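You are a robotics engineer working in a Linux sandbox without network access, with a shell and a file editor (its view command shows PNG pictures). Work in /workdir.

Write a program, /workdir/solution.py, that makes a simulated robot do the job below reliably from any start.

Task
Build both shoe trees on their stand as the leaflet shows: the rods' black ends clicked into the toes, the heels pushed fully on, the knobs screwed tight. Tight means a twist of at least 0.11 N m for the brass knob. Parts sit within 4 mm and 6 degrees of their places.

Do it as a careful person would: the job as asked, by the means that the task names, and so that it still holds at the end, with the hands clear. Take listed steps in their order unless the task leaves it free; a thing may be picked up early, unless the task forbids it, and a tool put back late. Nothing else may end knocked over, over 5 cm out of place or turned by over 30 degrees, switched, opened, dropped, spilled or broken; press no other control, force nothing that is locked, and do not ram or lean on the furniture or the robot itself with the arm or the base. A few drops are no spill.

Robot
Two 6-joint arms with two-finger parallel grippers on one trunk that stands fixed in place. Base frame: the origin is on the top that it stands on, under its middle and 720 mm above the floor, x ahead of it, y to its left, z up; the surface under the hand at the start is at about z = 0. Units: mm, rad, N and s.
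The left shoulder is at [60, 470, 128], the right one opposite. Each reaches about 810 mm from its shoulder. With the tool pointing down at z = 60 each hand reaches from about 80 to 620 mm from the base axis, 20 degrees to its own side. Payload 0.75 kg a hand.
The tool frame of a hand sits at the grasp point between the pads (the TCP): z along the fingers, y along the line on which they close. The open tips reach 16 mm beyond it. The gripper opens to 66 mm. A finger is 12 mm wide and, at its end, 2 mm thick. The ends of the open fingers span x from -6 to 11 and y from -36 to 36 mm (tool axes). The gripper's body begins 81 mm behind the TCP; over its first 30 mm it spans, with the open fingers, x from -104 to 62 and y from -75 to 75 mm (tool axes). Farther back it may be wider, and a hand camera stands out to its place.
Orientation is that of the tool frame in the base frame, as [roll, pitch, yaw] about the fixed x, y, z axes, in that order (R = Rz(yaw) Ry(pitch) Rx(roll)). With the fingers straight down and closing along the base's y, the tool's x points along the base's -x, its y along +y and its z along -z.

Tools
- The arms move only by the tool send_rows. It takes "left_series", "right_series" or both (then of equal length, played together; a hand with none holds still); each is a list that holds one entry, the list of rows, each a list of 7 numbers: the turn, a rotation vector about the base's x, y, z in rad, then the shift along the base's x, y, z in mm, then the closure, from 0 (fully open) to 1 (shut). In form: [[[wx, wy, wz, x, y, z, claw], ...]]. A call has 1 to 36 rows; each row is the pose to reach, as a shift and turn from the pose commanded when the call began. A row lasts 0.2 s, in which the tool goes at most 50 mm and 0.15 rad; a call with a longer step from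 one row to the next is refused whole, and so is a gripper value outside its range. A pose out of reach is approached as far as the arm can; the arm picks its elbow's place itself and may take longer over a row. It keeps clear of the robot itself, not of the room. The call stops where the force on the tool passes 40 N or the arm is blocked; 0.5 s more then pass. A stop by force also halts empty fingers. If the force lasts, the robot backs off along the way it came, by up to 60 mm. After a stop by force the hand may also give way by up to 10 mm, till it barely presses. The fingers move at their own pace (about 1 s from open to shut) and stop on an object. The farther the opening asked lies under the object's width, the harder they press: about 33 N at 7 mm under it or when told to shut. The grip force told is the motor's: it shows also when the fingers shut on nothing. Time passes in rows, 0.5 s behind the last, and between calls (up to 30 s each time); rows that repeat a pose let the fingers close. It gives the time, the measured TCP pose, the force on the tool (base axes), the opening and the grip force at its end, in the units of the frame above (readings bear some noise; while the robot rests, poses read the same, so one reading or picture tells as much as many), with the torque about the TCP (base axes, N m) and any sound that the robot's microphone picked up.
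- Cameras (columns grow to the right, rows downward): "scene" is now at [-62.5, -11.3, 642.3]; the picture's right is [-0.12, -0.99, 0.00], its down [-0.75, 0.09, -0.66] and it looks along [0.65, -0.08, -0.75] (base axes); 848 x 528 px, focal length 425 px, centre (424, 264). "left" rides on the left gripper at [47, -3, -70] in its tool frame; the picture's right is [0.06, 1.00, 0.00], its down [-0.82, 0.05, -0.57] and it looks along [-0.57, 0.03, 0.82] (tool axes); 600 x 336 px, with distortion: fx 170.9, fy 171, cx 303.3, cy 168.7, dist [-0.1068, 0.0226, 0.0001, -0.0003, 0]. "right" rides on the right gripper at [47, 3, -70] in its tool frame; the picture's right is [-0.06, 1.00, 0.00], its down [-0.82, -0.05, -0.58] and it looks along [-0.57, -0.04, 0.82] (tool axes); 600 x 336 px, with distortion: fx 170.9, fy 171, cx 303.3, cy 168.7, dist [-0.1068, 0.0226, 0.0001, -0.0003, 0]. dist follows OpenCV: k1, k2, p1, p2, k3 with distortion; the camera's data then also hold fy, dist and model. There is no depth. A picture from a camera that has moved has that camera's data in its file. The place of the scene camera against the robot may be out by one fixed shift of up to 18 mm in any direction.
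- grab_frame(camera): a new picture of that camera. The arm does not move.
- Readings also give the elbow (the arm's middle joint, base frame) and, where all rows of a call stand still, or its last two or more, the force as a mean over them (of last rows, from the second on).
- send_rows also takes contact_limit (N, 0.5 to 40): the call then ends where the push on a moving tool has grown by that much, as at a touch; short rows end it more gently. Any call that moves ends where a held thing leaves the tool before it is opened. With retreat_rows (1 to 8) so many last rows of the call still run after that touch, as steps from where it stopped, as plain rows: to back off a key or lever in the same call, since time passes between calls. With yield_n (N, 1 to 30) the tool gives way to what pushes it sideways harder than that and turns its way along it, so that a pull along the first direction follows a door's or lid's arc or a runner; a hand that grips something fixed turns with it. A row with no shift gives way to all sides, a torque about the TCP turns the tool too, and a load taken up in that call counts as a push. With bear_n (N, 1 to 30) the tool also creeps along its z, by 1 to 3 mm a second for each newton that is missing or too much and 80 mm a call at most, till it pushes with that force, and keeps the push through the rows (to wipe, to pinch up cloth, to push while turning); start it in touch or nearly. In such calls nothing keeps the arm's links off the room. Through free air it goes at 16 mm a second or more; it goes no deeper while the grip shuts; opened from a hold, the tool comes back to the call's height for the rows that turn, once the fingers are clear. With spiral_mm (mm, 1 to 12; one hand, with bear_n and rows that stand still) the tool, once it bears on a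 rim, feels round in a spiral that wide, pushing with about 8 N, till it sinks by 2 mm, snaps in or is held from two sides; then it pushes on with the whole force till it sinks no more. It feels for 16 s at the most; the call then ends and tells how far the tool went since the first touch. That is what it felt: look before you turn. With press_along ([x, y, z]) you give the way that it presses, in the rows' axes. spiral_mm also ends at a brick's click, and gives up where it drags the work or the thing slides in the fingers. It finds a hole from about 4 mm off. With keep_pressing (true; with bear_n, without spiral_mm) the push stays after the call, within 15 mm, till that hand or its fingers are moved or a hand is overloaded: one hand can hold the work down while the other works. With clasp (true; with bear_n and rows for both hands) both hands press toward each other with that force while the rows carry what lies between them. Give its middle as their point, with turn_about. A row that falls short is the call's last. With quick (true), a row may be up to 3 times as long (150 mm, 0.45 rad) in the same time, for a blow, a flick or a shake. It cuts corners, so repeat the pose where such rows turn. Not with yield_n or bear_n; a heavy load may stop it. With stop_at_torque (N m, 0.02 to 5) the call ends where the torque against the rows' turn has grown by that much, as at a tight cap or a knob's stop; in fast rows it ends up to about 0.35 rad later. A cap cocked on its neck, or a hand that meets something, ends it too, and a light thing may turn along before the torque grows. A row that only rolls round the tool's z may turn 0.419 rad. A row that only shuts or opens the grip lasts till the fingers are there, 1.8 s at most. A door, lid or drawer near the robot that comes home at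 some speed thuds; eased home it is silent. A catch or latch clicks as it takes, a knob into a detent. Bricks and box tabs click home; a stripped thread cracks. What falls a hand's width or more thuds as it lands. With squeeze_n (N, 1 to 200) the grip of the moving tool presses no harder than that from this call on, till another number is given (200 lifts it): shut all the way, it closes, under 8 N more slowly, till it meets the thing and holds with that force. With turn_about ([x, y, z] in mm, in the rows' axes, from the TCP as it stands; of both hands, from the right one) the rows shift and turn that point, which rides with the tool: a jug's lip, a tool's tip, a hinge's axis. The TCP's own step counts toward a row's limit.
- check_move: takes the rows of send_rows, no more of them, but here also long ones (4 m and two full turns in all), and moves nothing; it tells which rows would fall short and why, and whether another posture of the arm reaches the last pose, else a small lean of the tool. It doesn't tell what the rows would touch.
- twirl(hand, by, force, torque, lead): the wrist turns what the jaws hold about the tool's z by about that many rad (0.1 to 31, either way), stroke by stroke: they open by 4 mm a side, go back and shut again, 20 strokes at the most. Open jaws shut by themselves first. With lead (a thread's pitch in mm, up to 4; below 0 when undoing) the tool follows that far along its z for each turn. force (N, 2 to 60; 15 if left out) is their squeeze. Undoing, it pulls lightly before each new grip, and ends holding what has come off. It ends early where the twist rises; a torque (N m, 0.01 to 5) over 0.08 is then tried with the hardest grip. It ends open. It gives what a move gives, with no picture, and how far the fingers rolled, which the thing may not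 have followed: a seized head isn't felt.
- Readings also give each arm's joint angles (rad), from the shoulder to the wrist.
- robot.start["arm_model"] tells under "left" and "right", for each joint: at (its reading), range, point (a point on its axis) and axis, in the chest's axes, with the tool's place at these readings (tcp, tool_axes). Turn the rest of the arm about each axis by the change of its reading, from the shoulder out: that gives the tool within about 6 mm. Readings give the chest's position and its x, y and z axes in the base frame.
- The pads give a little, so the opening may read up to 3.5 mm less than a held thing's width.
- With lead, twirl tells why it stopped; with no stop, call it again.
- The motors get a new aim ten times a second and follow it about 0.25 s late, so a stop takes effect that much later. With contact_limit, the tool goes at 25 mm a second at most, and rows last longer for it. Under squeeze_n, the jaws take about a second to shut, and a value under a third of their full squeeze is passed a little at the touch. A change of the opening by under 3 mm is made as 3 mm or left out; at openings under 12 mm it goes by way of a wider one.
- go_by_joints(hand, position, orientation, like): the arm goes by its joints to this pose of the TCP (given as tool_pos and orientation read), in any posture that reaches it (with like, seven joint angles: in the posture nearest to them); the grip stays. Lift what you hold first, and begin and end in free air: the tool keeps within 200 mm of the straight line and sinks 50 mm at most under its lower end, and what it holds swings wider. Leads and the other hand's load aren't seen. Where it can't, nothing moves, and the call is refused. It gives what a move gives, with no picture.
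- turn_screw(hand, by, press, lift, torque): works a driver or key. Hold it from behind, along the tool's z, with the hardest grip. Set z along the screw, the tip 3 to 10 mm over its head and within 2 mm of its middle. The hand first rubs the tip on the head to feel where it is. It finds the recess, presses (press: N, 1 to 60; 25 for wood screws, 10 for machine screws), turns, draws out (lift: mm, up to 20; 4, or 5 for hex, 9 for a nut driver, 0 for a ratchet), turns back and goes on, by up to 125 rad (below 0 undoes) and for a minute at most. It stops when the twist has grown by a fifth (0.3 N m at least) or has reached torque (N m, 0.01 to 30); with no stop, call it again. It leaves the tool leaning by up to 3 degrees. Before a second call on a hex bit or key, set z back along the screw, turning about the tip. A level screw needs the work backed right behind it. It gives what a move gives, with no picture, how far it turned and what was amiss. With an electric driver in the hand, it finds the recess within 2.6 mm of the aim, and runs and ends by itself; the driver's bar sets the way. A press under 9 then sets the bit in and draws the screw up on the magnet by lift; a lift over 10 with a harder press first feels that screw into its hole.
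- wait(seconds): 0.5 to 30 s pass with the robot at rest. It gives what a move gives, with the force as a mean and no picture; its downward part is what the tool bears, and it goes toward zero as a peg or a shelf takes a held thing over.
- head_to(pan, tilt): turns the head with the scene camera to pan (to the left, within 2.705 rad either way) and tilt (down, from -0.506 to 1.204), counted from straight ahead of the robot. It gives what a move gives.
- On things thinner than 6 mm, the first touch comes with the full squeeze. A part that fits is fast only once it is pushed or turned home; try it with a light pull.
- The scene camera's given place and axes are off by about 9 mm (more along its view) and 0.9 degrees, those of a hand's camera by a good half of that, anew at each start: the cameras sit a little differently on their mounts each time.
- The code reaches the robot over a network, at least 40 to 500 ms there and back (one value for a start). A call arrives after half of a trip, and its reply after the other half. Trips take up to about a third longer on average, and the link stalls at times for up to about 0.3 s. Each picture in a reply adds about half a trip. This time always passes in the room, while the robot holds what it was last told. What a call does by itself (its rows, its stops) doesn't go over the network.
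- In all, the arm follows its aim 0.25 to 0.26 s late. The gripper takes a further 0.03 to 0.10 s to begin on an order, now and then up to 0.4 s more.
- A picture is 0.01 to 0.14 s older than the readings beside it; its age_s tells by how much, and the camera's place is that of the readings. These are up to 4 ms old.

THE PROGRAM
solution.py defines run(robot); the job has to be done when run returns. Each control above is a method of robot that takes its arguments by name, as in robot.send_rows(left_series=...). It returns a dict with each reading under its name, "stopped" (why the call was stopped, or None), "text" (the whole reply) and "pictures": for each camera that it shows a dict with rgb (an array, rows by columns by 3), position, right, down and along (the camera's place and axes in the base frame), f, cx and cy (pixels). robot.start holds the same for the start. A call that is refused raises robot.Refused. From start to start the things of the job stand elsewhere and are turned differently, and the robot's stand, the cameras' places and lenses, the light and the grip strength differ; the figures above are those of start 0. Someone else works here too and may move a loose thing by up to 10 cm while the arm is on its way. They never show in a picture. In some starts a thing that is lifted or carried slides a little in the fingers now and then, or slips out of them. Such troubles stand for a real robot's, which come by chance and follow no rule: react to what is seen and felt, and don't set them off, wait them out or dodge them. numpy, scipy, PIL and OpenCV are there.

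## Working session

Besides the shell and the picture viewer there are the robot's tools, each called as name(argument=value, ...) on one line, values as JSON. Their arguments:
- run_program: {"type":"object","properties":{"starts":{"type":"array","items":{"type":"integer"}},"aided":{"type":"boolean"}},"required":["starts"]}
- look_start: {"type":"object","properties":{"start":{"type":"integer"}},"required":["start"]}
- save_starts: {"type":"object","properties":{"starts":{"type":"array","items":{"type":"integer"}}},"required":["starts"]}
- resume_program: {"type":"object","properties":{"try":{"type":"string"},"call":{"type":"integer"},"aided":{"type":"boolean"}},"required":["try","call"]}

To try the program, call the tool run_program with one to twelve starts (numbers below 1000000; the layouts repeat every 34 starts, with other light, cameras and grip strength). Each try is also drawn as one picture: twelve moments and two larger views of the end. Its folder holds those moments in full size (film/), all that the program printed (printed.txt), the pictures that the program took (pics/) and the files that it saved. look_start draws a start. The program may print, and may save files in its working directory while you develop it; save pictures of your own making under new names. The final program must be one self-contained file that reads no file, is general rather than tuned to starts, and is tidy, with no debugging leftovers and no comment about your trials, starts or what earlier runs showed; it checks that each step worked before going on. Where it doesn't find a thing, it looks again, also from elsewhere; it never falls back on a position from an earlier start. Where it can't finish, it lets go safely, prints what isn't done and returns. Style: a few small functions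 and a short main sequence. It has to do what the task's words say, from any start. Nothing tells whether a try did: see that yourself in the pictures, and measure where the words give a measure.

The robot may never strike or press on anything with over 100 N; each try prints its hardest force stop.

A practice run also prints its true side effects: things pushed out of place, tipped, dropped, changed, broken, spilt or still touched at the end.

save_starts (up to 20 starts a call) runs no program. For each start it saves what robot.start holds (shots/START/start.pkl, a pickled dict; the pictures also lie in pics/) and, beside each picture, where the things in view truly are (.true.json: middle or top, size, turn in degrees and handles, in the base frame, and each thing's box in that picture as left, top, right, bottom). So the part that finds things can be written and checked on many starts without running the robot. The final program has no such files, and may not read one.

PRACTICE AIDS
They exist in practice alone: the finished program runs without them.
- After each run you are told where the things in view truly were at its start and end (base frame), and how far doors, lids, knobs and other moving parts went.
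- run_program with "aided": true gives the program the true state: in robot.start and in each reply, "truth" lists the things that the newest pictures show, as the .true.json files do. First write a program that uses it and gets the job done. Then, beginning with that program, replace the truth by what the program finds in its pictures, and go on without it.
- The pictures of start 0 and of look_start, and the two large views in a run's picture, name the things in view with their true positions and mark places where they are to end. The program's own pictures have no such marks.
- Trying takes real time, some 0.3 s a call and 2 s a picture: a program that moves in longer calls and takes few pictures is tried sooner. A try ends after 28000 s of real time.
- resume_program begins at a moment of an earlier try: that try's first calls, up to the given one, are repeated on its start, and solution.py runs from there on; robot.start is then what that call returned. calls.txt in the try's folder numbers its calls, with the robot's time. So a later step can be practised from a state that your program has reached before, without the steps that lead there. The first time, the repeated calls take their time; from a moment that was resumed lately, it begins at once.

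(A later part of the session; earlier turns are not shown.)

```bash
cd /workdir; ls -l --time-style=full-iso runs/005_start0 runs/005_start1 runs/005_start0/pics | cut -c30-; cat > dev/kin.py <<'E'
import numpy as np
from scipy.spatial.transform import Rotation as Rot
J6=[0,1,3,4,5,6]
class Kin:
    def __init__(s,m,chest=np.array([0,0,128.])):
        s.at=np.array(m['at'])[J6]; s.pt=np.array(m['point'])[J6]+chest; s.ax=np.array(m['axis'])[J6]
        s.ax/=np.linalg.norm(s.ax,axis=1)[:,None]
        s.tcp=np.array(m['tcp'])+chest; s.R=Rot.from_matrix(np.array(m['tool_axes']).T).as_matrix()
    def fk(s,q):
        R=np.eye(3); t=np.zeros(3); P=[];A=[]
        for k in range(6):
            P.append(R@s.pt[k]+t); A.append(R@s.ax[k])
            r=Rot.from_rotvec(s.ax[k]*(q[k]-s.at[k])).as_matrix()
            t=t+R@(s.pt[k]-r@s.pt[k]); R=R@r
        p=R@s.tcp+t; A=np.array(A); P=np.array(P)
        return p,R@s.R,np.vstack([np.cross(A,p-P).T,A.T])
    def ik(s,p,R,q):
        q=np.array(q,float)
        for _ in range(8):
            p0,R0,J=s.fk(q)
            q+=np.linalg.solve(J,np.r_[p-p0,Rot.from_matrix(R@R0.T).as_rotvec()])
        return q
E
cat > dev/an1.py <<'E'
import pickle,sys; sys.path.insert(0,'dev')
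from kin import *
np.set_printoptions(precision=1,suppress=True,linewidth=170)
for st in (0,1):
    am,rec=pickle.load(open(f'runs/005_start{st}/rec.pkl','rb'))
    K=Kin(am['right']); qp=None; E=[];D=[];T=[];fe=[]
    for i,(tag,cp,cR,r) in enumerate(rec):
        q=np.array(r['right_joint angles'])[J6]; p=np.array(r['right_tool_pos']); R=Rot.from_euler('xyz',r['right_orientation']).as_matrix()
        p0,R0,J=K.fk(q); fe.append(np.abs(p0-p).max())
        q=K.ik(p,R,q); qc=K.ik(cp,cR,q)
        J=K.fk(q)[2]; tau=J.T@np.r_[np.array(r['right_force'])/1000,r['right_torque']]
        if qp is not None:
            if st==0 and (i<22 or 42<i<56): print(tag,cp,p,'dq',(q-qp)*1e3,'e',(qc-q)*1e3,'tau',np.round(tau*10,0))
            E.append(qc-q);D.append(q-qp);T.append(tau)
        qp=q
    E,D,T=map(np.array,(E,D,T)); print('fk err',max(fe))
    for j in range(6):
        a=E[D[:,j]>.003,j]*1e3;b=E[D[:,j]<-.003,j]*1e3
        c=np.polyfit(E[:,j],T[:,j],1)
        print(j,'up %.1f sd %.1f down %.1f sd %.1f'%(a.mean(),a.std(),b.mean(),b.std()),'tau fit',c,'res %.3f'%np.std(T[:,j]-np.polyval(c,E[:,j])))
E
python3 dev/an1.py; grep wait runs/005_start0/printed.txt
```

```text
050 1970-01-01 00:00:00.000000000 +0000 calls.txt
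096 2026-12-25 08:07:02.581937674 +0000 film
714 1970-01-01 00:00:00.000000000 +0000 film.png
096 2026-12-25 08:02:31.004306304 +0000 pics
105 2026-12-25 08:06:42.877937866 +0000 printed.txt
641 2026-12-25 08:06:42.887322861 +0000 rec.pkl
906 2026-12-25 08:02:29.513227313 +0000 solution.py



74 1970-01-01 00:00:00.000000000 +0000 000_left.json
61 1970-01-01 00:00:00.000000000 +0000 000_left.png
76 1970-01-01 00:00:00.000000000 +0000 000_right.json
16 1970-01-01 00:00:00.000000000 +0000 000_right.png
95 1970-01-01 00:00:00.000000000 +0000 000_scene.json
01 1970-01-01 00:00:00.000000000 +0000 000_scene.png



038 1970-01-01 00:00:00.000000000 +0000 calls.txt
096 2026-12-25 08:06:33.525937957 +0000 film
911 1970-01-01 00:00:00.000000000 +0000 film.png
096 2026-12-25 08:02:31.522242309 +0000 pics
078 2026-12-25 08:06:13.533938151 +0000 printed.txt
473 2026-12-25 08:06:13.540519590 +0000 rec.pkl
906 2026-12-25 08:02:30.030900748 +0000 solution.py
ax0 [ 324. -100.  130.] [ 319.8 -103.   134.9] dq [ -1.    7.6 -13.   -1.2   7.   -0.6] e [  5.9   9.4   2.  -21.9 -26.9   7.5] tau [ 5. 15. 56.  2. 33.  0.]
ax0 [ 328. -100.  130.] [ 324.8 -102.9  134.1] dq [ -9.1  11.4 -14.8   0.6   4.2 -11.1] e [  7.8   6.    4.4 -22.5 -26.8  11.6] tau [ 9. 14. 53.  4. 31.  1.]
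ax0 [ 332. -100.  130.] [ 328.5 -103.1  134.1] dq [ -6.8   7.  -10.9  -0.1   4.   -4.7] e [  7.6   7.1   2.6 -22.4 -26.2   9.2] tau [ 4. 13. 51.  1. 30.  1.]
ax0 [ 336. -100.  130.] [ 332.6 -103.8  133.5] dq [-8.1  7.  -8.8 -0.1  2.  -8. ] e [  8.6   8.4  -1.4 -22.3 -23.6  10.2] tau [ 8. 17. 57.  4. 33.  1.]
ax0 [ 340. -100.  130.] [ 336.1 -104.   134. ] dq [ -6.3   6.6 -11.9  -0.1   5.5  -6.2] e [  8.   10.2  -2.7 -22.2 -24.3   9.4] tau [ 5. 16. 54.  2. 31.  1.]
ax0 [ 338. -100.  130.] [ 336.3 -104.   134. ] dq [-0.3  0.4 -0.7 -0.   0.2 -0.3] e [ 11.8   5.5   4.6 -22.2 -27.   13.2] tau [-0.  6. 32. -0. 21. -0.]
ax0 [ 336. -100.  130.] [ 336.  -103.7  134. ] dq [ 0.9  0.2 -0.3  0.   0.1  0.9] e [ 14.4   1.2  11.5 -22.2 -29.4  15.8] tau [-4. -9. -0. -1.  5.  0.]
ax0 [ 334. -100.  130.] [ 334.2 -102.7  133.7] dq [ 4.4 -0.9  2.4  0.1 -1.6  4.4] e [ 13.4  -2.1  15.6 -22.3 -30.2  14.9] tau [ -0. -13. -20.   0.  -9.  -0.]
ax0 [ 332. -100.  130.] [ 333.4 -102.8  132.6] dq [ 1.6  1.8  1.  -0.8  1.6  0.8] e [ 15.3  -8.   21.  -21.4 -34.1  17.6] tau [ -8. -17. -28.  -3. -11.  -0.]
ax0 [ 330. -100.  130.] [ 330.8 -103.3  130. ] dq [ 3.8 -0.7 10.1  0.3 -3.   3.7] e [ 15.1 -11.4  17.3 -21.7 -33.3  17.4] tau [ -2. -18. -37.  -1. -18.  -0.]
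ax0 [ 328. -100.  130.] [ 328.1 -102.3  128.9] dq [ 6.1 -0.6  4.7 -0.2 -2.1  7.2] e [ 12.5 -14.8  18.9 -21.5 -33.5  13.8] tau [ -3. -16. -37.  -1. -18.  -0.]
ax0 [ 326. -100.  130.] [ 326.9 -102.6  128.1] dq [ 1.3 -1.4  4.9  1.  -1.5 -0.9] e [ 14.7 -17.5  20.2 -22.5 -34.2  18.3] tau [ -6. -16. -44.  -2. -24.  -0.]
ax0 [ 324. -100.  130.] [ 324.6 -101.8  126.1] dq [ 4.9  0.8  5.6  0.6 -3.7  4.7] e [ 13.4 -22.3  20.8 -23.1 -32.7  17.2] tau [ -6. -13. -44.  -3. -24.  -0.]
ax0 [ 322. -100.  130.] [ 322.9 -102.1  124.8] dq [ 2.7 -0.9  5.9 -0.1 -1.5  2.7] e [ 14.4 -25.3  21.  -23.1 -33.4  18.1] tau [ -4. -10. -48.  -1. -29.  -0.]
ax0 [ 320. -100.  130.] [ 320.5 -102.1  122.4] dq [ 4.5 -0.1  8.4 -0.5 -4.   4.6] e [ 13.4 -29.2  18.7 -22.5 -31.5  17.1] tau [ -6.  -1. -38.  -2. -27.  -1.]
ax0 [ 318. -100.  130.] [ 318.3 -101.7  121.4] dq [ 4.5 -1.   5.1 -0.1 -2.   5.5] e [ 12.5 -32.1  19.6 -22.4 -31.6  15.2] tau [ -3.  -5. -53.  -2. -35.  -1.]
ax0 [ 316. -100.  130.] [ 315.5 -101.7  120.6] dq [ 5.  -2.5  6.7  0.1 -0.7  5. ] e [ 11.2 -33.5  18.8 -22.6 -32.9  13.8] tau [ -6.  -4. -52.  -2. -35.  -1.]
ax0 [ 317. -100.  130.] [ 315.4 -101.7  120.7] dq [ 0.4 -2.2  3.  -0.4 -3.6  1.3] e [  9.  -29.4  12.9 -22.2 -28.3  10.6] tau [ -6.  -2. -46.  -2. -31.   0.]
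ax0 [ 318. -100.  130.] [ 315.4 -101.6  120.9] dq [ 0.1  0.1 -0.9  0.   0.8  0.1] e [  7.  -27.5  10.8 -22.2 -28.    8.7] tau [  5.  14. -10.   2. -14.   0.]
ax0 [ 319. -100.  130.] [ 315.9 -101.8  121.1] dq [-1.1  0.3 -1.1 -0.1  0.9 -1.1] e [  6.3 -25.9   8.9 -22.1 -27.8   8. ] tau [ 1. 23. 11.  1. -3.  0.]
c [ 320. -100.  130.] [ 316.4 -101.9  121.8] dq [-1.5 -0.9 -1.   1.1  0.3 -1.8] e [  6.1 -23.    6.9 -23.2 -27.1   7.9] tau [ 1. 22. 13.  1. -2.  1.]
ax2 [ 320. -100.  134.] [ 318.4 -104.2  124.8] dq [ 0.5  0.7 -8.5  0.1 12.7  1.8] e [ 12.3 -21.6   1.3 -22.3 -23.8  13.8] tau [ 0. 33. 30. -0.  3. -0.]
ax2 [ 320. -100.  138.] [ 318.3 -103.7  128.1] dq [ 0.8 -1.1 -9.4 -0.  10.6  1. ] e [ 11.5 -23.    1.1 -22.3 -22.2  12.7] tau [-2. 31. 26. -1.  1.  0.]
ax2 [ 320. -100.  142.] [ 318.6 -103.3  131.3] dq [  0.3   0.2 -11.1  -0.7  11.8  -1.3] e [ 11.2 -25.6   2.3 -21.6 -21.7  14. ] tau [-3. 29. 28. -1.  4.  0.]
ax2 [ 320. -100.  146.] [ 319.  -102.7  135.1] dq [  0.1   0.1 -13.   -0.   12.9   0.3] e [ 11.1 -27.9   5.2 -21.6 -22.3  13.7] tau [ 1. 30. 29. -0.  4. -0.]
ax2 [ 320. -100.  150.] [ 319.2 -102.4  139.2] dq [ -0.7  -0.4 -13.2   1.7  14.7   1.4] e [ 11.9 -29.5   8.1 -23.2 -24.6  12.3] tau [-5. 33. 28. -3.  2. -0.]
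ax2 [ 320. -100.  148.] [ 319.2 -102.3  139.6] dq [ 0.1  0.1 -1.4  0.   1.4  0.2] e [ 11.7 -28.6  14.7 -23.2 -32.2  12.2] tau [ -0.  16.  -5.  -1. -12.  -1.]
ax2 [ 320. -100.  146.] [ 319.2 -102.2  139.9] dq [ 0.6 -1.3  0.9 -1.  -1.6  0.7] e [ 11.2 -26.3  19.  -22.2 -36.8  11.5] tau [ -1.   3. -25.   0. -18.  -0.]
ax2 [ 320. -100.  144.] [ 320.  -101.1  140. ] dq [-0.2  0.6 -1.5  0.5 -5.  -0.5] e [ 11.4 -25.8  25.5 -22.7 -38.   12. ] tau [ -4.  -8. -41.  -2. -24.  -0.]
ax2 [ 320. -100.  142.] [ 319.5 -101.6  137.4] dq [ 0.2 -0.9 10.2  0.  -9.3  0. ] e [ 11.1 -23.7  20.3 -22.7 -34.9  11.9] tau [ -3.  -6. -45.  -0. -29.   0.]
ax2 [ 320. -100.  140.] [ 319.7 -101.4  136.3] dq [ 0.1 -0.3  4.1 -0.4 -6.6 -0. ] e [ 11.  -22.2  21.1 -22.3 -34.4  11.9] tau [ -3.  -9. -45.  -1. -27.  -0.]
ax2 [ 320. -100.  138.] [ 319.6 -101.3  135.5] dq [ 0.5 -1.4  4.8 -0.5 -6.2 -0.6] e [ 10.5 -19.6  21.3 -21.8 -34.4  12.5] tau [ -0. -12. -42.   1. -24.   0.]
ax2 [ 320. -100.  136.] [ 319.6 -101.4  134.1] dq [-0.6 -0.5  5.6  1.2 -6.6 -1. ] e [ 11.1 -17.9  20.6 -23.  -33.8  13.5] tau [ -0. -11. -41.   0. -23.  -0.]
ax2 [ 320. -100.  134.] [ 319.2 -101.8  131.7] dq [ 0.7  0.7  7.  -1.1 -6.2  1.8] e [ 10.4 -17.3  18.4 -21.9 -33.8  11.7] tau [  1. -12. -39.   1. -21.  -0.]
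fk err 0.8123105509750701
0 up 14.6 sd 6.0 down 9.8 sd 8.5 tau fit [-19.5   0.2] res 0.392
1 up 9.1 sd 8.8 down -23.0 sd 12.7 tau fit [22.   0.6] res 1.260
2 up 16.7 sd 7.3 down 1.0 sd 8.4 tau fit [-299.8    2.6] res 3.121
3 up -17.4 sd 6.2 down -24.3 sd 7.1 tau fit [-6.  -0.1] res 0.216
4 up -20.7 sd 9.0 down -29.1 sd 9.8 tau fit [120.3   2.6] res 2.520
5 up 17.5 sd 8.7 down 12.8 sd 10.1 tau fit [-0.9  0. ] res 0.038
fk err 0.8849660554009517
0 up 3.7 sd 4.8 down -0.4 sd 5.3 tau fit [-14.9  -0. ] res 0.398
1 up 13.1 sd 3.3 down -16.7 sd 11.5 tau fit [23.4  0.5] res 1.216
2 up -3.3 sd 5.1 down -18.3 sd 6.3 tau fit [-371.2   -4.1] res 2.358
3 up -3.2 sd 9.2 down -10.2 sd 7.5 tau fit [-10.6  -0.1] res 0.196
4 up 7.6 sd 6.3 down -2.0 sd 4.0 tau fit [200.7  -1. ] res 2.052
5 up 2.2 sd 7.2 down -0.1 sd 5.0 tau fit [-1.  0.] res 0.036
wait [ 318.4 -102.   125.9] [ 0.5  0.2 -1.2]
wait [ 318.5 -102.   126.1] [-0.1  0.9 -0.9]
wait [ 318.4 -101.9  126.3] [ 1.1 -0.3 -2.2]
```

```bash
cd /workdir; cat > dev/an2.py <<'E'
import pickle,sys; sys.path.insert(0,'dev')
from kin import *
from scipy.optimize import least_squares
np.set_printoptions(precision=1,suppress=True,linewidth=170)
for st in (0,1):
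    am,rec=pickle.load(open(f'runs/005_start{st}/rec.pkl','rb'))
    s0=pickle.load(open(f'shots/{st}/start.pkl','rb'))
    R0=Rot.from_euler('xyz',s0['right_orientation']).as_matrix()
    print(s0['right_orientation'],s0['right_tool_pos'])
    K=Kin(am['right']); Q=[];
    for i,(tag,cp,cR,r) in enumerate(rec):
        q=np.array(r['right_joint angles'])[J6]; p=np.array(r['right_tool_pos']); R=Rot.from_euler('xyz',r['right_orientation']).as_matrix()
        Q.append(K.ik(p,R,q))
    Q=np.array(Q); D=np.diff(Q,axis=0); 
    def E(x):
        return np.array([K.ik(cp+x[:3],cR@Rot.from_rotvec(x[3:6]/1e3).as_matrix(),q)-q for (t,cp,cR,r),q in zip(rec,Q)])[1:]*1e3
    x0=np.r_[0,0,0,Rot.from_matrix(R0.T@np.diag([-1.,1,-1])).as_rotvec()*1e3]
    E0=E(x0); G=np.stack([E(x0+np.eye(6)[k])-E0 for k in range(6)],-1)
    ok=np.abs(D)>.012
    def res(x): return ((E0+G@x[:6]-np.sign(D)*x[6:12])*ok).ravel()
    f=least_squares(res,np.zeros(12),loss='soft_l1',f_scale=2); print('x0',x0,'off',f.x[:6],'h',f.x[6:])
    r=res(f.x).reshape(-1,6); e=E0+G@f.x[:6]
    print('rms',np.sqrt((r**2).sum(0)/ok.sum(0)))
    reach=np.array([np.hypot(c[1][0]-60,c[1][1]+470) for c in rec])[1:]
    for j in range(6):
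        for sg in (1,-1):
            m=ok[:,j]&(np.sign(D[:,j])==sg); o=np.argsort(np.abs(D[m,j]) if j!=1 else reach[m])
            k=o[np.linspace(0,len(o)-1,14).astype(int)]
            print(j,sg,' '.join('%d:%.0f'%(a,b) for a,b in zip((np.abs(D[m,j])*1e3 if j!=1 else reach[m])[k],e[m,j][k])))
E
python3 dev/an2.py
```

```text
[-3.131, -0.007, -3.14] [280.8, -73.0, 255.6]
x0 [  0.    0.    0.  -10.6  -7.    1.6] off [ -0.2  -1.1   4.7 -12.    2.   -0.3] h [ 2.9 13.9  7.1  3.1  4.3  2.6]
rms [ 4.5 12.7  9.2  4.   7.8  5.7]
0 1 12:-0 22:1 43:-1 57:12 91:3 107:-1 134:0 161:6 188:6 235:6 270:3 320:5 473:3 827:3
0 -1 25:-1 43:-12 57:-4 76:-11 78:0 102:-2 122:-1 125:3 148:-3 256:-6 328:-5 428:-10 527:2 799:-11
1 1 231:8 272:8 295:10 311:12 325:3 366:6 440:14 450:-3 466:4 481:2 487:-2 494:16 517:9 546:12
1 -1 156:-10 229:-15 254:-14 308:10 333:-23 398:-24 404:-32 406:-26 434:-28 437:-32 443:-32 457:-33 479:-38 493:-34
2 1 13:-5 28:1 62:19 82:11 101:2 139:-3 177:11 207:0 266:2 336:-1 362:5 394:9 429:7 832:10
2 -1 12:-13 14:-11 17:-17 25:-16 131:-11 167:-0 189:2 219:-33 233:-1 278:-9 391:-12 457:-7 529:-12 848:-39
3 1 13:-1 22:2 34:6 46:4 50:3 59:3 88:9 91:7 105:6 124:11 166:-6 188:-4 211:2 320:6
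3 -1 18:-3 22:-0 33:-2 41:-6 60:-5 80:-2 97:-8 102:-8 119:-3 137:4 143:3 159:-3 199:-2 301:-1
4 1 12:1 14:1 32:-8 69:10 100:3 116:3 120:-12 147:4 161:5 208:-0 243:1 283:4 335:-18 374:18
4 -1 26:2 36:-7 71:-7 92:-4 102:-19 128:-2 152:-7 154:-5 190:-3 231:-5 248:-10 319:-4 342:-9 537:-12
5 1 16:-5 26:2 47:3 97:3 130:11 178:5 217:12 234:12 321:-3 419:7 688:-8 922:7 1052:-0 1952:-5
5 -1 18:6 19:-6 56:3 89:-16 151:-11 177:-2 239:0 391:-8 433:-6 664:-7 709:-1 1000:-7 1180:6 1921:-4
[3.14, -0.009, -3.139] [397.5, -470.3, 299.2]
x0 [ 0.   0.   0.   1.6 -9.   2.6] off [-0.8  0.1  1.4 -4.5 -2.5 -0.6] h [ 2.8 10.7  6.8  3.4  5.2  2.2]
rms [ 2.6 13.   6.6  3.7  5.9  3.8]
0 1 17:5 36:4 47:1 72:2 98:4 113:3 139:3 166:-1 189:6 242:3 268:3 319:-1 480:4 832:2
0 -1 25:-2 44:-2 56:-4 76:-4 84:-0 103:-1 120:-5 127:0 149:-2 257:-4 321:-7 409:-8 530:2 802:-5
1 1 231:7 272:10 295:6 311:4 325:12 366:3 440:-1 450:8 466:4 481:-1 487:4 494:5 517:0 546:3
1 -1 156:-4 229:-14 254:-12 308:9 333:-18 373:-27 404:-27 406:-30 434:-32 437:-33 441:-26 449:-36 475:-32 493:-35
2 1 13:-1 49:3 72:-14 91:3 102:0 139:-4 169:3 241:4 275:3 330:5 369:8 406:8 431:9 803:11
2 -1 12:-5 13:-13 14:-16 18:-5 71:-5 134:-4 164:-21 221:-11 229:-18 278:-6 377:-18 443:-13 518:-9 845:-16
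3 1 15:8 21:-1 38:3 46:-3 51:2 59:-3 82:2 95:5 111:4 133:3 182:3 195:-4 216:2 321:3
3 -1 18:-4 22:0 33:-4 42:1 68:-4 85:-7 100:-5 104:-5 118:3 133:-3 149:-4 155:-7 197:-6 308:-4
4 1 12:-10 15:-5 66:1 87:-6 97:3 118:2 138:-3 159:-5 172:1 208:-4 263:-0 304:4 347:4 390:4
4 -1 16:-6 30:-2 56:-17 93:-14 103:-8 104:1 145:-4 150:-10 198:-13 214:-9 239:-5 309:-12 340:-5 539:-11
5 1 20:0 33:8 43:4 122:3 131:5 178:1 222:2 271:4 379:0 436:7 678:-2 915:3 1035:-3 1944:-1
5 -1 13:-1 31:1 54:-7 95:-5 159:-4 199:-7 273:-4 391:-8 439:-6 697:0 719:1 987:-5 1185:-3 1950:3
```

```bash
cd /workdir; cat > dev/base1.py <<'E'
import numpy as np, cv2, pickle, time
from scipy.spatial.transform import Rotation as Rot
np.set_printoptions(precision=1, suppress=True, linewidth=170)
DOWN = np.diag([-1., 1., -1.])
def rz(d): return Rot.from_euler('z', d, degrees=True).as_matrix()
def ry(d): return Rot.from_euler('y', d, degrees=True).as_matrix()
def rx(d): return Rot.from_euler('x', d, degrees=True).as_matrix()
def rexp(w): return Rot.from_rotvec(w).as_matrix()
def rlog(R): return Rot.from_matrix(R).as_rotvec()
J6=[0,1,3,4,5,6]
class Kin:
    def __init__(s,m,chest=np.array([0,0,128.])):
        s.at=np.array(m['at'])[J6]; s.pt=np.array(m['point'])[J6]+chest; s.ax=np.array(m['axis'])[J6]
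        s.ax/=np.linalg.norm(s.ax,axis=1)[:,None]
        s.tcp=np.array(m['tcp'])+chest; s.R=Rot.from_matrix(np.array(m['tool_axes']).T).as_matrix()
    def fk(s,q):
        R=np.eye(3); t=np.zeros(3); P=[];A=[]
        for k in range(6):
            P.append(R@s.pt[k]+t); A.append(R@s.ax[k])
            r=cv2.Rodrigues(s.ax[k]*(q[k]-s.at[k]))[0]
            t=t+R@(s.pt[k]-r@s.pt[k]); R=R@r
        p=R@s.tcp+t; A=np.array(A); P=np.array(P)
        return p,R@s.R,np.vstack([np.cross(A,p-P).T,A.T])
    def ik(s,p,R,q,n=4):
        q=np.array(q,float)
        for _ in range(n):
            p0,R0,J=s.fk(q)
            q+=np.linalg.solve(J,np.r_[p-p0,rlog(R@R0.T)])
        return q
LOG = []
OUT = open('log.txt', 'w')
def log(*a): print(*a, file=OUT, flush=True)
class Arm:
    def __init__(s, robot, name):
        s.robot, s.name = robot, name
        s.K = Kin(robot.start['arm_model'][name])
        s.read(robot.start); s.qc = s.K.ik(s.p, DOWN, s.q); s.claw = 0.; s.bias = np.zeros(6)
    def read(s, r):
        s.r = r
        s.p = np.array(r[s.name + '_tool_pos'], float)
        s.R = Rot.from_euler('xyz', r[s.name + '_orientation']).as_matrix()
        s.F = np.array(r[s.name + '_force']); s.gap = r[s.name + '_finger_gap']
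        s.q = s.K.ik(s.p, s.R, np.array(r[s.name + '_joint angles'])[J6], 2)
    def lag(s, q, sg):
        reach = np.linalg.norm((s.K.fk(q)[0] - s.K.pt[1])[:2])
        h = np.array([3, 2.5 + .034 * reach, 7, 3, 4.5, 2.5]) * 1e-3
        return s.bias + sg * h + np.array([0, 2.5e-3 - .036e-3 * reach, 0, 0, 0, 0])
    def send(s, qs, **kw):
        p0, R0, _ = s.K.fk(s.qc); rows = []
        for q in qs:
            p, R, _ = s.K.fk(q); rows.append([*rlog(R @ R0.T), *(p - p0), s.claw])
        r = s.robot.send_rows(**{s.name + '_series': [np.array(rows).tolist()]}, **kw)
        s.qc = qs[-1]; s.read(r); return r
    def go(s, p, R=None, claw=None, step=28., **kw):
        p = np.array(p, float); R = s.R if R is None else R
        if claw is not None: s.claw = claw
        d = p - s.p; w = rlog(R @ s.R.T)
        n = int(min(35, np.ceil(1.5 * max(np.linalg.norm(d) / step, np.linalg.norm(w) / .11)) + 2))
        qs = []; q = s.q; e = s.qc - s.q
        for k in range(1, n + 1):
            u = k / n; u = u * u * (3 - 2 * u)
            qn = s.K.ik(s.p + u * d, rexp(u * w) @ s.R, q, 3)
            sg = np.sign(qn - q); e = e + np.clip(s.lag(qn, sg) - e, -.02, .02); q = qn; qs.append(q + e)
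        r = s.send(qs, **kw)
        err = s.qc - s.q - s.lag(s.q, sg)
        s.bias += .5 * err
        log(s.name, 'go', p, 'err', s.p - p, np.degrees(rlog(s.R @ R.T)), 'lagerr', err * 1e3, 'sg', sg, 'F', s.F, 'gap', s.gap, r['stopped'], r['time'])
        return r
    def trim(s, p, R, n=4):
        for k in range(n):
            e = np.r_[p - s.p, rlog(R @ s.R.T)]
            if np.abs(e[:3]).max() < .4: break
            J = s.K.fk(s.q)[2]; W = np.array([1, 1, 1, 40, 40, 40.]); use = np.array([1, 0, 1, 1, 1, 1], bool)
            if np.abs(e[:3]).max() > 6: use[1] = True
            dq = np.zeros(6); dq[use] = np.linalg.lstsq((J * W[:, None])[:, use], e * W, rcond=None)[0]
            mv = np.abs(dq) * np.linalg.norm(J * W[:, None], axis=0) > .25
            sg = np.sign(dq); qc = np.where(mv, s.q + dq + s.lag(s.q, sg), s.qc); q0 = s.q
            r = s.send([(s.qc + qc) / 2, qc])
            err = (s.qc - s.q - s.lag(s.q, sg)) * mv; s.bias += err
            log('   trim', s.p - p, 'want', dq * mv * 1e3, 'got', (s.q - q0) * 1e3, r['time'])
def snap(robot, cam, tag, arm=None):
    r = robot.grab_frame(camera=cam); pic = r['pictures'][cam]
    LOG.append(dict(tag=tag, cam=cam, pic=pic, r={k: v for k, v in arm.r.items() if k != 'truth'} if arm else None, q=arm.q if arm else None, qc=arm.qc if arm else None)); 
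    return pic
def dump(robot): pickle.dump((robot.start, LOG), open('log.pkl', 'wb'))
E
cat dev/base1.py > solution.py; cat >> solution.py <<'E'
def run(robot):
    L, R = Arm(robot, 'left'), Arm(robot, 'right')
    rng = np.random.default_rng(0)
    key = int(robot.start['left_tool_pos'][0])
    T = robot.start['truth']
    def shot(A, tag, p, Rm, trim=False, claw=None):
        A.go(p, Rm, claw=claw)
        if trim: A.trim(np.array(p, float), Rm)
        snap(robot, A.name, tag, A)
    L.go([330, 400, 250], DOWN); R.go([330, -400, 250], DOWN)
    snap(robot, 'scene', 'scene')
    if key in (309, 324):
        for p, yaw, pit in [((330,-300,200),90,0),((345,-200,150),90,0),((345,-120,200),90,0),((300,-100,90),90,0),((390,-100,90),90,0),((390,-60,65),90,0),((300,-60,65),90,0),((300,0,70),90,0),((300,-150,70),90,-20),
                ((300,-50,150),45,0),((300,-50,150),0,0),((230,-20,100),0,0),((200,40,70),20,0),((350,-80,150),0,20),((350,-80,150),-45,0),((350,-80,150),-90,0),((300,-130,100),-60,0),
                ((271,-260,70),90,0),((271,-230,52),90,0),((421,-260,60),90,0),((250,-255,60),0,0),((275,-255,52),0,0),((350,-255,120),0,20),((300,-330,150),45,0),((300,-400,150),90,0),((250,-400,200),45,0)]:
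            shot(R, 'R', p, rz(yaw) @ ry(pit) @ DOWN, trim=True)
    if key in (292, 293):
        for p, yaw, pit in [((300,250,200),0,0),((250,232,120),0,0),((320,232,130),0,25),((200,232,60),0,-15),((288,232,95),0,0),((288,300,120),-90,0),((288,360,60),-90,-10),((345,232,150),-90,0),((288,200,100),-90,0),((345,130,150),-90,0),((300,60,90),-90,0),((390,60,90),-90,0),((345,30,120),-90,0),
                ((300,50,150),-45,0),((300,50,150),0,0),((230,20,100),0,0),((300,100,150),45,0),((288,100,120),90,0),((288,150,90),90,0),((290,190,90),90,0),((400,150,90),90,0),((290,250,110),90,10),((345,50,120),90,0),((345,350,150),45,0),((345,400,180),-45,0),((345,400,180),-90,0)]:
            shot(L, 'L', p, rz(yaw) @ ry(pit) @ DOWN, trim=True)
    if key == 318:
        h = [t for t in T if 'heel' in t['name'] and t['centre'][0] > 300][0]; c = np.array(h['centre'])
        for yaw, d, z in [(0,70,50),(0,40,85),(0,0,90),(0,-40,90),(30,70,50),(60,50,85),(60,0,90),(120,0,90),(120,40,85),(120,80,55),(120,40,90),(30,30,90),(-60,30,90),(-60,70,55),(-60,0,90),(-60,-40,90)]:
            u = rz(yaw)[:, 0]; p = c - d * u; p[2] = z
            R.go([*R.p[:2], max(R.p[2], 100)]); R.go([*p[:2], 100], rz(yaw) @ DOWN); shot(R, 'heel', p, rz(yaw) @ DOWN)
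        R.go([*R.p[:2], 200])
        k = [t for t in T if 'knob' in t['name'] and t['centre'][0] > 300][0]; c = np.array(k['centre'])
        for yaw, d, z, pit in [(0,0,60,0),(0,-30,50,0),(0,40,40,0),(0,40,45,-30),(0,15,40,-30)]:
            u = rz(yaw)[:, 0]; p = c - d * u; p[2] = z
            shot(L, 'knob', p, rz(yaw) @ ry(pit) @ DOWN)
        L.go([330, 420, 120], DOWN)
        for cl in (0, .3, .6, .85, 1):
            L.claw = cl; L.send([L.qc] * 5); snap(robot, 'left', 'finger', L)
    dump(robot)
E
```

```text
(no output)
```

run_program(starts=[0,1,2,3,4], aided=true)

```text
start 0: the program ran to its end; ended at 209 s after 142 calls; force stops 0; side effects: none; picture: runs/006_start0/film.png
truly, at the start (base frame, mm): cedar toe piece middle [288.0, 232.0, 35.0], turned -5.0 degrees; cedar heel piece middle [220.0, -473.0, 30.0], turned -24.0 degrees; cedar toe piece middle [402.0, 232.0, 35.0], turned 5.0 degrees; cedar heel piece middle [309.0, -487.0, 26.0], turned -30.0 degrees; steel rod middle [271.0, -267.0, 23.0], turned 0.0 degrees; steel rod middle [321.0, -267.0, 23.0], turned 0.0 degrees; brass knob middle [389.0, 374.0, 20.0], turned -64.0 degrees; steel rod middle [371.0, -267.0, 23.0], turned 0.0 degrees; steel rod middle [421.0, -267.0, 23.0], turned 0.0 degrees; brass knob middle [482.0, 326.0, 20.0], turned -60.0 degrees; shoe tree stand middle [345.0, -25.0, 29.0], turned -90.0 degrees; grey work board middle [345.0, -25.0, 12.0], turned -90.0 degrees; leaflet middle [619.0, 360.0, 133.0], turned -90.0 degrees; yellow football shirt middle [627.0, -15.0, 35.0], its own corners (two of the hem, then the upper outer ends) [[546.0, -11.0, 2.0], [622.0, 8.0, 1.0], [643.0, -113.0, 1.0], [566.0, 58.0, 3.0]], the middle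 of its top edge [719.0, -68.0, 2.0], 17% lying open
truly, at the end (base frame, mm): cedar toe piece middle [288.0, 232.0, 35.0], turned -5.0 degrees; cedar heel piece middle [220.0, -473.0, 30.0], turned -24.0 degrees; cedar toe piece middle [402.0, 232.0, 35.0], turned 5.0 degrees; cedar heel piece middle [309.0, -487.0, 26.0], turned -30.0 degrees; steel rod middle [271.0, -267.0, 23.0], turned 0.0 degrees; steel rod middle [321.0, -267.0, 23.0], turned 0.0 degrees; brass knob middle [389.0, 374.0, 20.0], turned -64.0 degrees; steel rod middle [371.0, -267.0, 23.0], turned 0.0 degrees; steel rod middle [421.0, -267.0, 23.0], turned 0.0 degrees; brass knob middle [482.0, 326.0, 20.0], turned -60.0 degrees; leaflet middle [619.0, 360.0, 133.0], turned -90.0 degrees; leaflet middle [619.0, -410.0, 133.0], turned -90.0 degrees; shoe tree stand middle [345.0, -25.0, 29.0], turned -90.0 degrees; grey work board middle [345.0, -25.0, 12.0], turned -90.0 degrees

start 1: the program ran to its end; ended at 177 s after 148 calls; force stops 0; side effects: none; picture: runs/006_start1/film.png
truly, at the start (base frame, mm): cedar toe piece middle [288.0, 232.0, 35.0], turned -5.0 degrees; cedar heel piece middle [177.0, -384.0, 31.0], turned -105.0 degrees; cedar toe piece middle [402.0, 232.0, 35.0], turned 5.0 degrees; cedar heel piece middle [268.0, -422.0, 35.0], turned -90.0 degrees; steel rod middle [271.0, -267.0, 23.0], turned 0.0 degrees; steel rod middle [321.0, -267.0, 23.0], turned 0.0 degrees; brass knob middle [260.0, 334.0, 20.0], turned -172.0 degrees; steel rod middle [371.0, -267.0, 23.0], turned 0.0 degrees; steel rod middle [421.0, -267.0, 23.0], turned 0.0 degrees; brass knob middle [440.0, 338.0, 20.0], turned -80.0 degrees; leaflet middle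 [619.0, -410.0, 133.0], turned -90.0 degrees; shoe tree stand middle [345.0, -25.0, 29.0], turned -90.0 degrees; grey work board middle [345.0, -25.0, 12.0], turned -90.0 degrees; leaflet middle [609.0, 354.0, 133.0], turned -88.0 degrees
truly, at the end (base frame, mm): cedar toe piece middle [288.0, 232.0, 35.0], turned -5.0 degrees; cedar heel piece middle [177.0, -384.0, 31.0], turned -105.0 degrees; cedar toe piece middle [402.0, 232.0, 35.0], turned 5.0 degrees; cedar heel piece middle [268.0, -422.0, 35.0], turned -90.0 degrees; steel rod middle [271.0, -267.0, 23.0], turned 0.0 degrees; steel rod middle [321.0, -267.0, 23.0], turned 0.0 degrees; brass knob middle [260.0, 334.0, 20.0], turned -172.0 degrees; steel rod middle [371.0, -267.0, 23.0], turned 0.0 degrees; steel rod middle [421.0, -267.0, 23.0], turned 0.0 degrees; brass knob middle [440.0, 338.0, 20.0], turned -80.0 degrees; leaflet middle [609.0, 354.0, 133.0], turned -88.0 degrees; leaflet middle [619.0, -410.0, 133.0], turned -90.0 degrees; shoe tree stand middle [345.0, -25.0, 29.0], turned -90.0 degrees; grey work board middle [345.0, -25.0, 12.0], turned -90.0 degrees

start 2: the program ran to its end; ended at 208 s after 155 calls; force stops 0; side effects: none; picture: runs/006_start2/film.png
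truly, at the start (base frame, mm): cedar toe piece middle [288.0, 232.0, 35.0], turned -5.0 degrees; cedar heel piece middle [182.0, -284.0, 31.0], turned -129.0 degrees; cedar toe piece middle [402.0, 232.0, 35.0], turned 5.0 degrees; cedar heel piece middle [211.0, -467.0, 31.0], turned -89.0 degrees; steel rod middle [271.0, -267.0, 23.0], turned 0.0 degrees; steel rod middle [321.0, -267.0, 23.0], turned 0.0 degrees; brass knob middle [383.0, 345.0, 20.0], turned -8.0 degrees; steel rod middle [371.0, -267.0, 23.0], turned 0.0 degrees; steel rod middle [421.0, -267.0, 23.0], turned 0.0 degrees; brass knob middle [339.0, 371.0, 20.0], turned -21.0 degrees; shoe tree stand middle [345.0, -25.0, 29.0], turned -90.0 degrees; grey work board middle [345.0, -25.0, 12.0], turned -90.0 degrees; leaflet middle [605.0, 295.0, 133.0], turned -90.0 degrees; yellow football shirt middle [627.0, -15.0, 35.0], its own corners (two of the hem, then the upper outer ends) [[546.0, -11.0, 2.0], [622.0, 8.0, 1.0], [643.0, -113.0, 1.0], [566.0, 58.0, 3.0]], the middle of its top edge [719.0, -68.0, 2.0], 17% lying open; leaflet middle [619.0, -410.0, 133.0], turned -90.0 degrees
truly, at the end (base frame, mm): cedar toe piece middle [288.0, 232.0, 35.0], turned -5.0 degrees; cedar heel piece middle [182.0, -284.0, 31.0], turned -129.0 degrees; cedar toe piece middle [402.0, 232.0, 35.0], turned 5.0 degrees; cedar heel piece middle [211.0, -467.0, 31.0], turned -89.0 degrees; steel rod middle [271.0, -267.0, 23.0], turned 0.0 degrees; steel rod middle [321.0, -267.0, 23.0], turned 0.0 degrees; brass knob middle [383.0, 345.0, 20.0], turned -8.0 degrees; steel rod middle [371.0, -267.0, 23.0], turned 0.0 degrees; steel rod middle [421.0, -267.0, 23.0], turned 0.0 degrees; brass knob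 middle [339.0, 371.0, 20.0], turned -21.0 degrees; leaflet middle [605.0, 295.0, 133.0], turned -90.0 degrees; leaflet middle [619.0, -410.0, 133.0], turned -90.0 degrees; shoe tree stand middle [345.0, -25.0, 29.0], turned -90.0 degrees; grey work board middle [345.0, -25.0, 12.0], turned -90.0 degrees

start 3: the program ran to its end; ended at 175 s after 149 calls; force stops 0; side effects: none; picture: runs/006_start3/film.png
truly, at the start (base frame, mm): cedar toe piece middle [288.0, 232.0, 35.0], turned -5.0 degrees; cedar heel piece middle [329.0, -439.0, 35.0], turned -34.0 degrees; cedar toe piece middle [402.0, 232.0, 35.0], turned 5.0 degrees; cedar heel piece middle [190.0, -315.0, 34.0], turned -52.0 degrees; steel rod middle [271.0, -267.0, 23.0], turned 0.0 degrees; steel rod middle [321.0, -267.0, 23.0], turned 0.0 degrees; brass knob middle [452.0, 384.0, 20.0], turned 151.0 degrees; steel rod middle [371.0, -267.0, 23.0], turned 0.0 degrees; steel rod middle [421.0, -267.0, 23.0], turned 0.0 degrees; brass knob middle [472.0, 192.0, 20.0], turned 44.0 degrees; shoe tree stand middle [345.0, -25.0, 29.0], turned -90.0 degrees; grey work board middle [345.0, -25.0, 12.0], turned -90.0 degrees; yellow football shirt middle [627.0, -15.0, 35.0], its own corners (two of the hem, then the upper outer ends) [[546.0, -11.0, 2.0], [622.0, 8.0, 1.0], [643.0, -113.0, 1.0], [566.0, 58.0, 3.0]], the middle of its top edge [719.0, -68.0, 2.0], 17% lying open; leaflet middle [615.0, 344.0, 133.0], turned -88.0 degrees
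truly, at the end (base frame, mm): cedar toe piece middle [288.0, 232.0, 35.0], turned -5.0 degrees; cedar heel piece middle [329.0, -439.0, 35.0], turned -34.0 degrees; cedar toe piece middle [402.0, 232.0, 35.0], turned 5.0 degrees; cedar heel piece middle [190.0, -315.0, 34.0], turned -52.0 degrees; steel rod middle [271.0, -267.0, 23.0], turned 0.0 degrees; steel rod middle [321.0, -267.0, 23.0], turned 0.0 degrees; brass knob middle [452.0, 384.0, 20.0], turned 151.0 degrees; steel rod middle [371.0, -267.0, 23.0], turned 0.0 degrees; steel rod middle [421.0, -267.0, 23.0], turned 0.0 degrees; brass knob middle [472.0, 192.0, 20.0], turned 44.0 degrees; leaflet middle [615.0, 344.0, 133.0], turned -88.0 degrees; leaflet middle [619.0, -410.0, 133.0], turned -90.0 degrees; shoe tree stand middle [345.0, -25.0, 29.0], turned -90.0 degrees

start 4: the program ran to its end; ended at 156 s after 89 calls; force stops 0; side effects: none; picture: runs/006_start4/film.png
truly, at the start (base frame, mm): cedar toe piece middle [288.0, 232.0, 35.0], turned -5.0 degrees; cedar heel piece middle [224.0, -340.0, 35.0], turned 178.0 degrees; cedar toe piece middle [402.0, 232.0, 35.0], turned 5.0 degrees; cedar heel piece middle [361.0, -419.0, 35.0], turned 121.0 degrees; steel rod middle [271.0, -267.0, 23.0], turned 0.0 degrees; steel rod middle [321.0, -267.0, 23.0], turned 0.0 degrees; brass knob middle [256.0, 373.0, 20.0], turned -116.0 degrees; steel rod middle [371.0, -267.0, 23.0], turned 0.0 degrees; steel rod middle [421.0, -267.0, 23.0], turned 0.0 degrees; brass knob middle [424.0, 409.0, 11.0], turned 89.0 degrees; shoe tree stand middle [345.0, -25.0, 29.0], turned -90.0 degrees; grey work board middle [345.0, -25.0, 12.0], turned -90.0 degrees; yellow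 football shirt middle [627.0, -15.0, 35.0], its own corners (two of the hem, then the upper outer ends) [[546.0, -11.0, 2.0], [622.0, 8.0, 1.0], [643.0, -113.0, 1.0], [566.0, 58.0, 3.0]], the middle of its top edge [719.0, -68.0, 2.0], 17% lying open; leaflet middle [618.0, 354.0, 133.0], turned -89.0 degrees; leaflet middle [619.0, -410.0, 133.0], turned -90.0 degrees
truly, at the end (base frame, mm): cedar toe piece middle [288.0, 232.0, 35.0], turned -5.0 degrees; cedar heel piece middle [224.0, -340.0, 35.0], turned 178.0 degrees; cedar toe piece middle [402.0, 232.0, 35.0], turned 5.0 degrees; cedar heel piece middle [361.0, -419.0, 35.0], turned 121.0 degrees; steel rod middle [271.0, -267.0, 23.0], turned 0.0 degrees; steel rod middle [321.0, -267.0, 23.0], turned 0.0 degrees; brass knob middle [256.0, 373.0, 20.0], turned -116.0 degrees; steel rod middle [371.0, -267.0, 23.0], turned 0.0 degrees; steel rod middle [421.0, -267.0, 23.0], turned 0.0 degrees; brass knob middle [424.0, 409.0, 11.0], turned 89.0 degrees; leaflet middle [619.0, -410.0, 133.0], turned -90.0 degrees; leaflet middle [618.0, 354.0, 133.0], turned -89.0 degrees
```

```bash
cd /workdir/runs; ls; head -40 006_start0/log.txt | cut -c1-200
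```

```text
003_start11
004_start0
005_start0
005_start1
006_start0
006_start1
006_start2
006_start3
006_start4
left go [330. 400. 250.] err [0.2 1.7 4.1] [-0.2  0.4  0. ] lagerr [  9.8  -4.   17.4  -5.2 -19.3   8.8] sg [-1. -1.  1.  1. -1. -1.] F [12.4 -3.8  9.4] gap 66.1 None 3.8
right go [ 330. -400.  250.] err [-0.7 -0.9  5.8] [ 0.4  0.3 -0.1] lagerr [  8.   -0.4  19.7  -7.6 -22.6   5.8] sg [-1. -1.  1.  1. -1. -1.] F [11.7  4.   6.8] gap 66.1 None 8.7
right go [ 330. -300.  200.] err [-1.2 -1.8  3.4] [-0.4  0.7  0.2] lagerr [  3.2  -1.8  13.2  -0.7 -25.8   7.1] sg [ 1.  1. -1. -1. -1. -1.] F [-10.2  -6.6  -6.3] gap 66.1 None 14.9
   trim [-1.3 -1.3 -0.1] want [  3.2   0.   11.3  -0.  -23.    7. ] got [  1.8  -1.1  12.9  -0.4 -16.2  -0.2] 16.1
   trim [-1.3 -1.1 -0.3] want [ 1.4  0.  -0.  -0.  -8.6  7.2] got [ 0.5  0.4  0.2  0.1 -0.6  7.5] 17.3
   trim [1.2 1.4 1.6] want [ 1.   0.  -1.1 -0.  -7.3 -0. ] got [ 2.3  1.1 -7.5  0.3 -8.1  4.3] 18.5
   trim [-0.5 -0.5 -2.3] want [-1.3  0.   5.3 -0.   2.5 -0. ] got [-4.4  0.6 12.4  3.5 -2.   1.2] 19.7
right go [ 345. -200.  150.] err [-3.3  1.5  2. ] [ 0.4 -0.1 -0.3] lagerr [ -6.6   9.6  -6.1  -4.    2.4 -10.9] sg [ 1.  1. -1. -1. -1.  1.] F [-10.1  -9.3  -2.2] gap 66.1 None 22.8
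   trim [ 0.1  1.4 -1. ] want [ -6.6   0.    6.8  -4.  -15.1 -11. ] got [ -5.6   4.5   4.4  -1.1 -17.3 -14.4] 24.0
   trim [-0.2 -0.7 -1.4] want [-1.   0.  -3.5 -2.9 10.3  0. ] got [-3.2  1.3 -0.4 -0.3  9.  -2.2] 25.2
   trim [-0.2 -0.7  0.4] want [ 2.3  0.  -4.8 -2.6  3.6  0. ] got [-0.4 -0.8 -5.1  0.8  6.8 -4.6] 26.4
   trim [ 0.5  0.  -1. ] want [ 2.7  0.   1.3 -3.5 -4.6 10.3] got [  5.4  -0.2   5.  -10.9 -11.7   9. ] 27.6
right go [ 345. -120.  200.] err [-0.4  1.7 -0.3] [0.1 0.2 0.1] lagerr [-1.3 -4.6  5.9 -4.  -2.   0.4] sg [ 1.  1. -1.  1.  1.  1.] F [-10.7 -15.5  -8.2] gap 66.1 None 30.5
   trim [0.  1.4 0.2] want [-1.3  0.  -1.  -4.   6.1  0. ] got [-0.3  3.  -6.1 -1.7  6.9  8.6] 31.8
   trim [0.4 0.5 1. ] want [-0.9  0.   0.  -2.4  4.4 -8.2] got [-2.1  1.6 -5.1  0.4  7.7 -2.1] 33.0
   trim [-0.4  0.1  0.7] want [ 1.2  0.   3.3 -2.8 -0.  -0. ] got [  5.4  -0.7   2.1 -10.3   1.9   1. ] 34.1
   trim [ 0.5  1.  -0.5] want [-4.1  0.   2.3  7.5 -3.5 -7. ] got [-3.9  3.  -0.5  8.2 -4.8 -3.7] 35.4
right go [ 300. -100.   90.] err [-0.3 -2.   0. ] [-0.4  0.2 -0. ] lagerr [ 1.5  0.9 -1.4  0.9 -7.3  1. ] sg [ 1.  1.  1. -1. -1.  1.] F [1.7 2.4 6.2] gap 66.1 None 38.5
   trim [-1.2 -2.4 -3.3] want [ 1.5  0.  -0.   0.  -9.1  0. ] got [  2.    0.5  11.   -1.8 -12.5  -1.4] 39.7
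   trim [-3.  -1.6 -3.6] want [ -0.    0.  -11.8   2.7   4.5   0. ] got [2.  0.  1.  5.6 0.  2.1] 40.9
   trim [-0.2 -0.7 -0.3] want [ -2.5   0.  -12.8  -3.    4.7   0. ] got [ -1.8   0.5 -12.4  -5.7   7.3  -3.9] 42.1
   trim [1.  0.5 1. ] want [-0.7  0.  -1.1  2.7 -1.9  0. ] got [-2.1 -0.3 -4.1  3.  -2.1  0.9] 43.3
right go [ 390. -100.   90.] err [-0.5 -0.4 -0.6] [ 0.2 -0.1  0.2] lagerr [ 0.1  4.2 -9.1 -0.8  8.3  4.1] sg [-1.  1. -1. -1.  1. -1.] F [-13.9 -13.7  -2. ] gap 66.1 None 46.0
   trim [-0.2 -0.4 -0.9] want [ 0.   0.  -2.1 -0.  -0.   0. ] got [-0.8  2.5 -3.2  0.8  2.8 -1. ] 47.2
   trim [-0.1 -0.4 -0.9] want [ 0.9  0.  -3.1 -1.7  2.1  0. ] got [ 0.6  0.9 -1.6 -2.   1.6  0.1] 48.4
   trim [-0.2 -0.3 -0.4] want [ 0.   0.  -3.1  0.   2.3  0. ] got [-0.3  0.6 -2.7  1.5  3.5 -2.7] 49.6
   trim [ 0.  -0.1  0.5] want [ 0.6  0.  -1.4 -0.   0.   7.6] got [ 0.5  3.4 -8.9 -1.2  9.8  0.7] 50.9
right go [390. -60.  65.] err [-0.6 -2.2 -3. ] [-0.4  0.6 -0.1] lagerr [ 3.2 -3.9 -3.2 -3.9 -4.9  1.8] sg [ 1.  1. -1. -1.  1.  1.] F [-13.2 -17.9  -2.4] gap 66.1 None 53.1
   trim [-0.6 -0.8 -2. ] want [  3.2   0.  -10.3  -3.9   2.9   0. ] got [ 3.1  1.  -5.2 -3.9  1.1  4.9] 54.3
   trim [-0.1 -0.1 -0.3] want [ 0.   0.  -6.8 -0.   3.7 -0. ] got [-0.4  0.8 -7.2  1.3  4.8 -0.6] 55.5
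right go [300. -60.  65.] err [-0.6 -0.4 -0.3] [ 0.2 -0.2 -0. ] lagerr [-1.1  5.1 -9.8  1.2  9.9 -1.7] sg [ 1. -1.  1. -1. -1.  1.] F [10.7 17.6 -1.2] gap 66.1 None 58.2
   trim [-0.2 -0.5  0. ] want [-1.1  0.  -1.1  0.  -0.  -0. ] got [-1.8  0.1 -1.3  2.4  1.3  0.4] 59.4
   trim [0.1 1.6 2.1] want [ 0.6  0.  -0.  -0.  -2.3 -0. ] got [ 1.9 -0.7 -6.2 -0.5 -0.3  4.1] 60.7
   trim [ 0.2  0.9 -0.1] want [-1.3  0.   7.3 -0.  -3.4 -6.3] got [-0.8 -0.1  8.  -0.4 -9.3 -0.6] 61.9
   trim [-0.3 -2.  -1.1] want [-0.   0.  -0.  -0.   5.5 -0. ] got [-0.4 -1.8  6.6 -4.4  4.4  1.1] 63.1
right go [300.   0.  70.] err [-1.5  0.2 -0.7] [-0.1  0.2  0.2] lagerr [-1.8 -1.3 -0.1 -2.3 -2.1  2.4] sg [ 1.  1. -1.  1.  1.  1.] F [ -9.9 -20.3  -2.7] gap 66.1 None 65.6
   trim [-0.8  0.5  0.2] want [-1.8  0.  -2.4 -2.3  0.   0. ] got [ -0.4   3.9 -10.1  -1.4   8.8   3.9] 66.7
   trim [ 0.4 -2.4 -4.5] want [-1.4  0.   0.7 -0.  -0.  -0. ] got [-3.   2.  12.5 -4.1 -6.4  0.8] 67.9
   trim [1.1 0.2 1.9] want [  1.6   0.  -15.3   3.2   9.7  -0. ] got [  1.2  -0.8 -20.3  -0.4  13.1   1.2] 69.1
   trim [-1.3 -0.7 -3.1] want [ 0.   0.   6.5  3.6 -5.1 -0. ] got [  1.6  -0.2  17.4   4.5 -12.7   0.8] 70.3
```

```bash
cd /workdir; cat dev/base1.py > solution.py; cat >> solution.py <<'E'
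def run(robot):
    R = Arm(robot, 'right')
    R.go([345, -100, 200], rz(90) @ DOWN); R.go([345, -80, 90], rz(90) @ DOWN)
    q0 = R.q.copy(); c0 = R.qc.copy()
    def show(t): log(t, (R.qc - c0) * 1e3, (R.q - q0) * 1e3, R.F)
    for k in range(4): R.send([R.qc] * (1 + k)); show('zero')
    for j in (2, 4, 0, 3):
        for d in [3] * 7 + [-3] * 9 + [1] * 0:
            R.send([R.qc + np.eye(6)[j] * d * 1e-3]); show(f'j{j}')
    h = np.array([3, 19, 7, 3, 4.5, 2.5]) * 1e-3
    rng = np.random.default_rng(1)
    for k in range(12):
        c = c0 + rng.normal(0, .01, 6)
        R.send([c + h * a for a in ((2, -2, 1.6, -1.6, 1.3, -1.3, 1, -1, 0) if k < 6 else (2, 2, -1.7, -1.7, 1.4, 1.4, -1.2, -1.2, 1, 1, -.8, -.8, 0))]); log('dither', (R.q - c) * 1e3, R.p - R.K.fk(c)[0], R.F)
E
```

```text
(no output)
```

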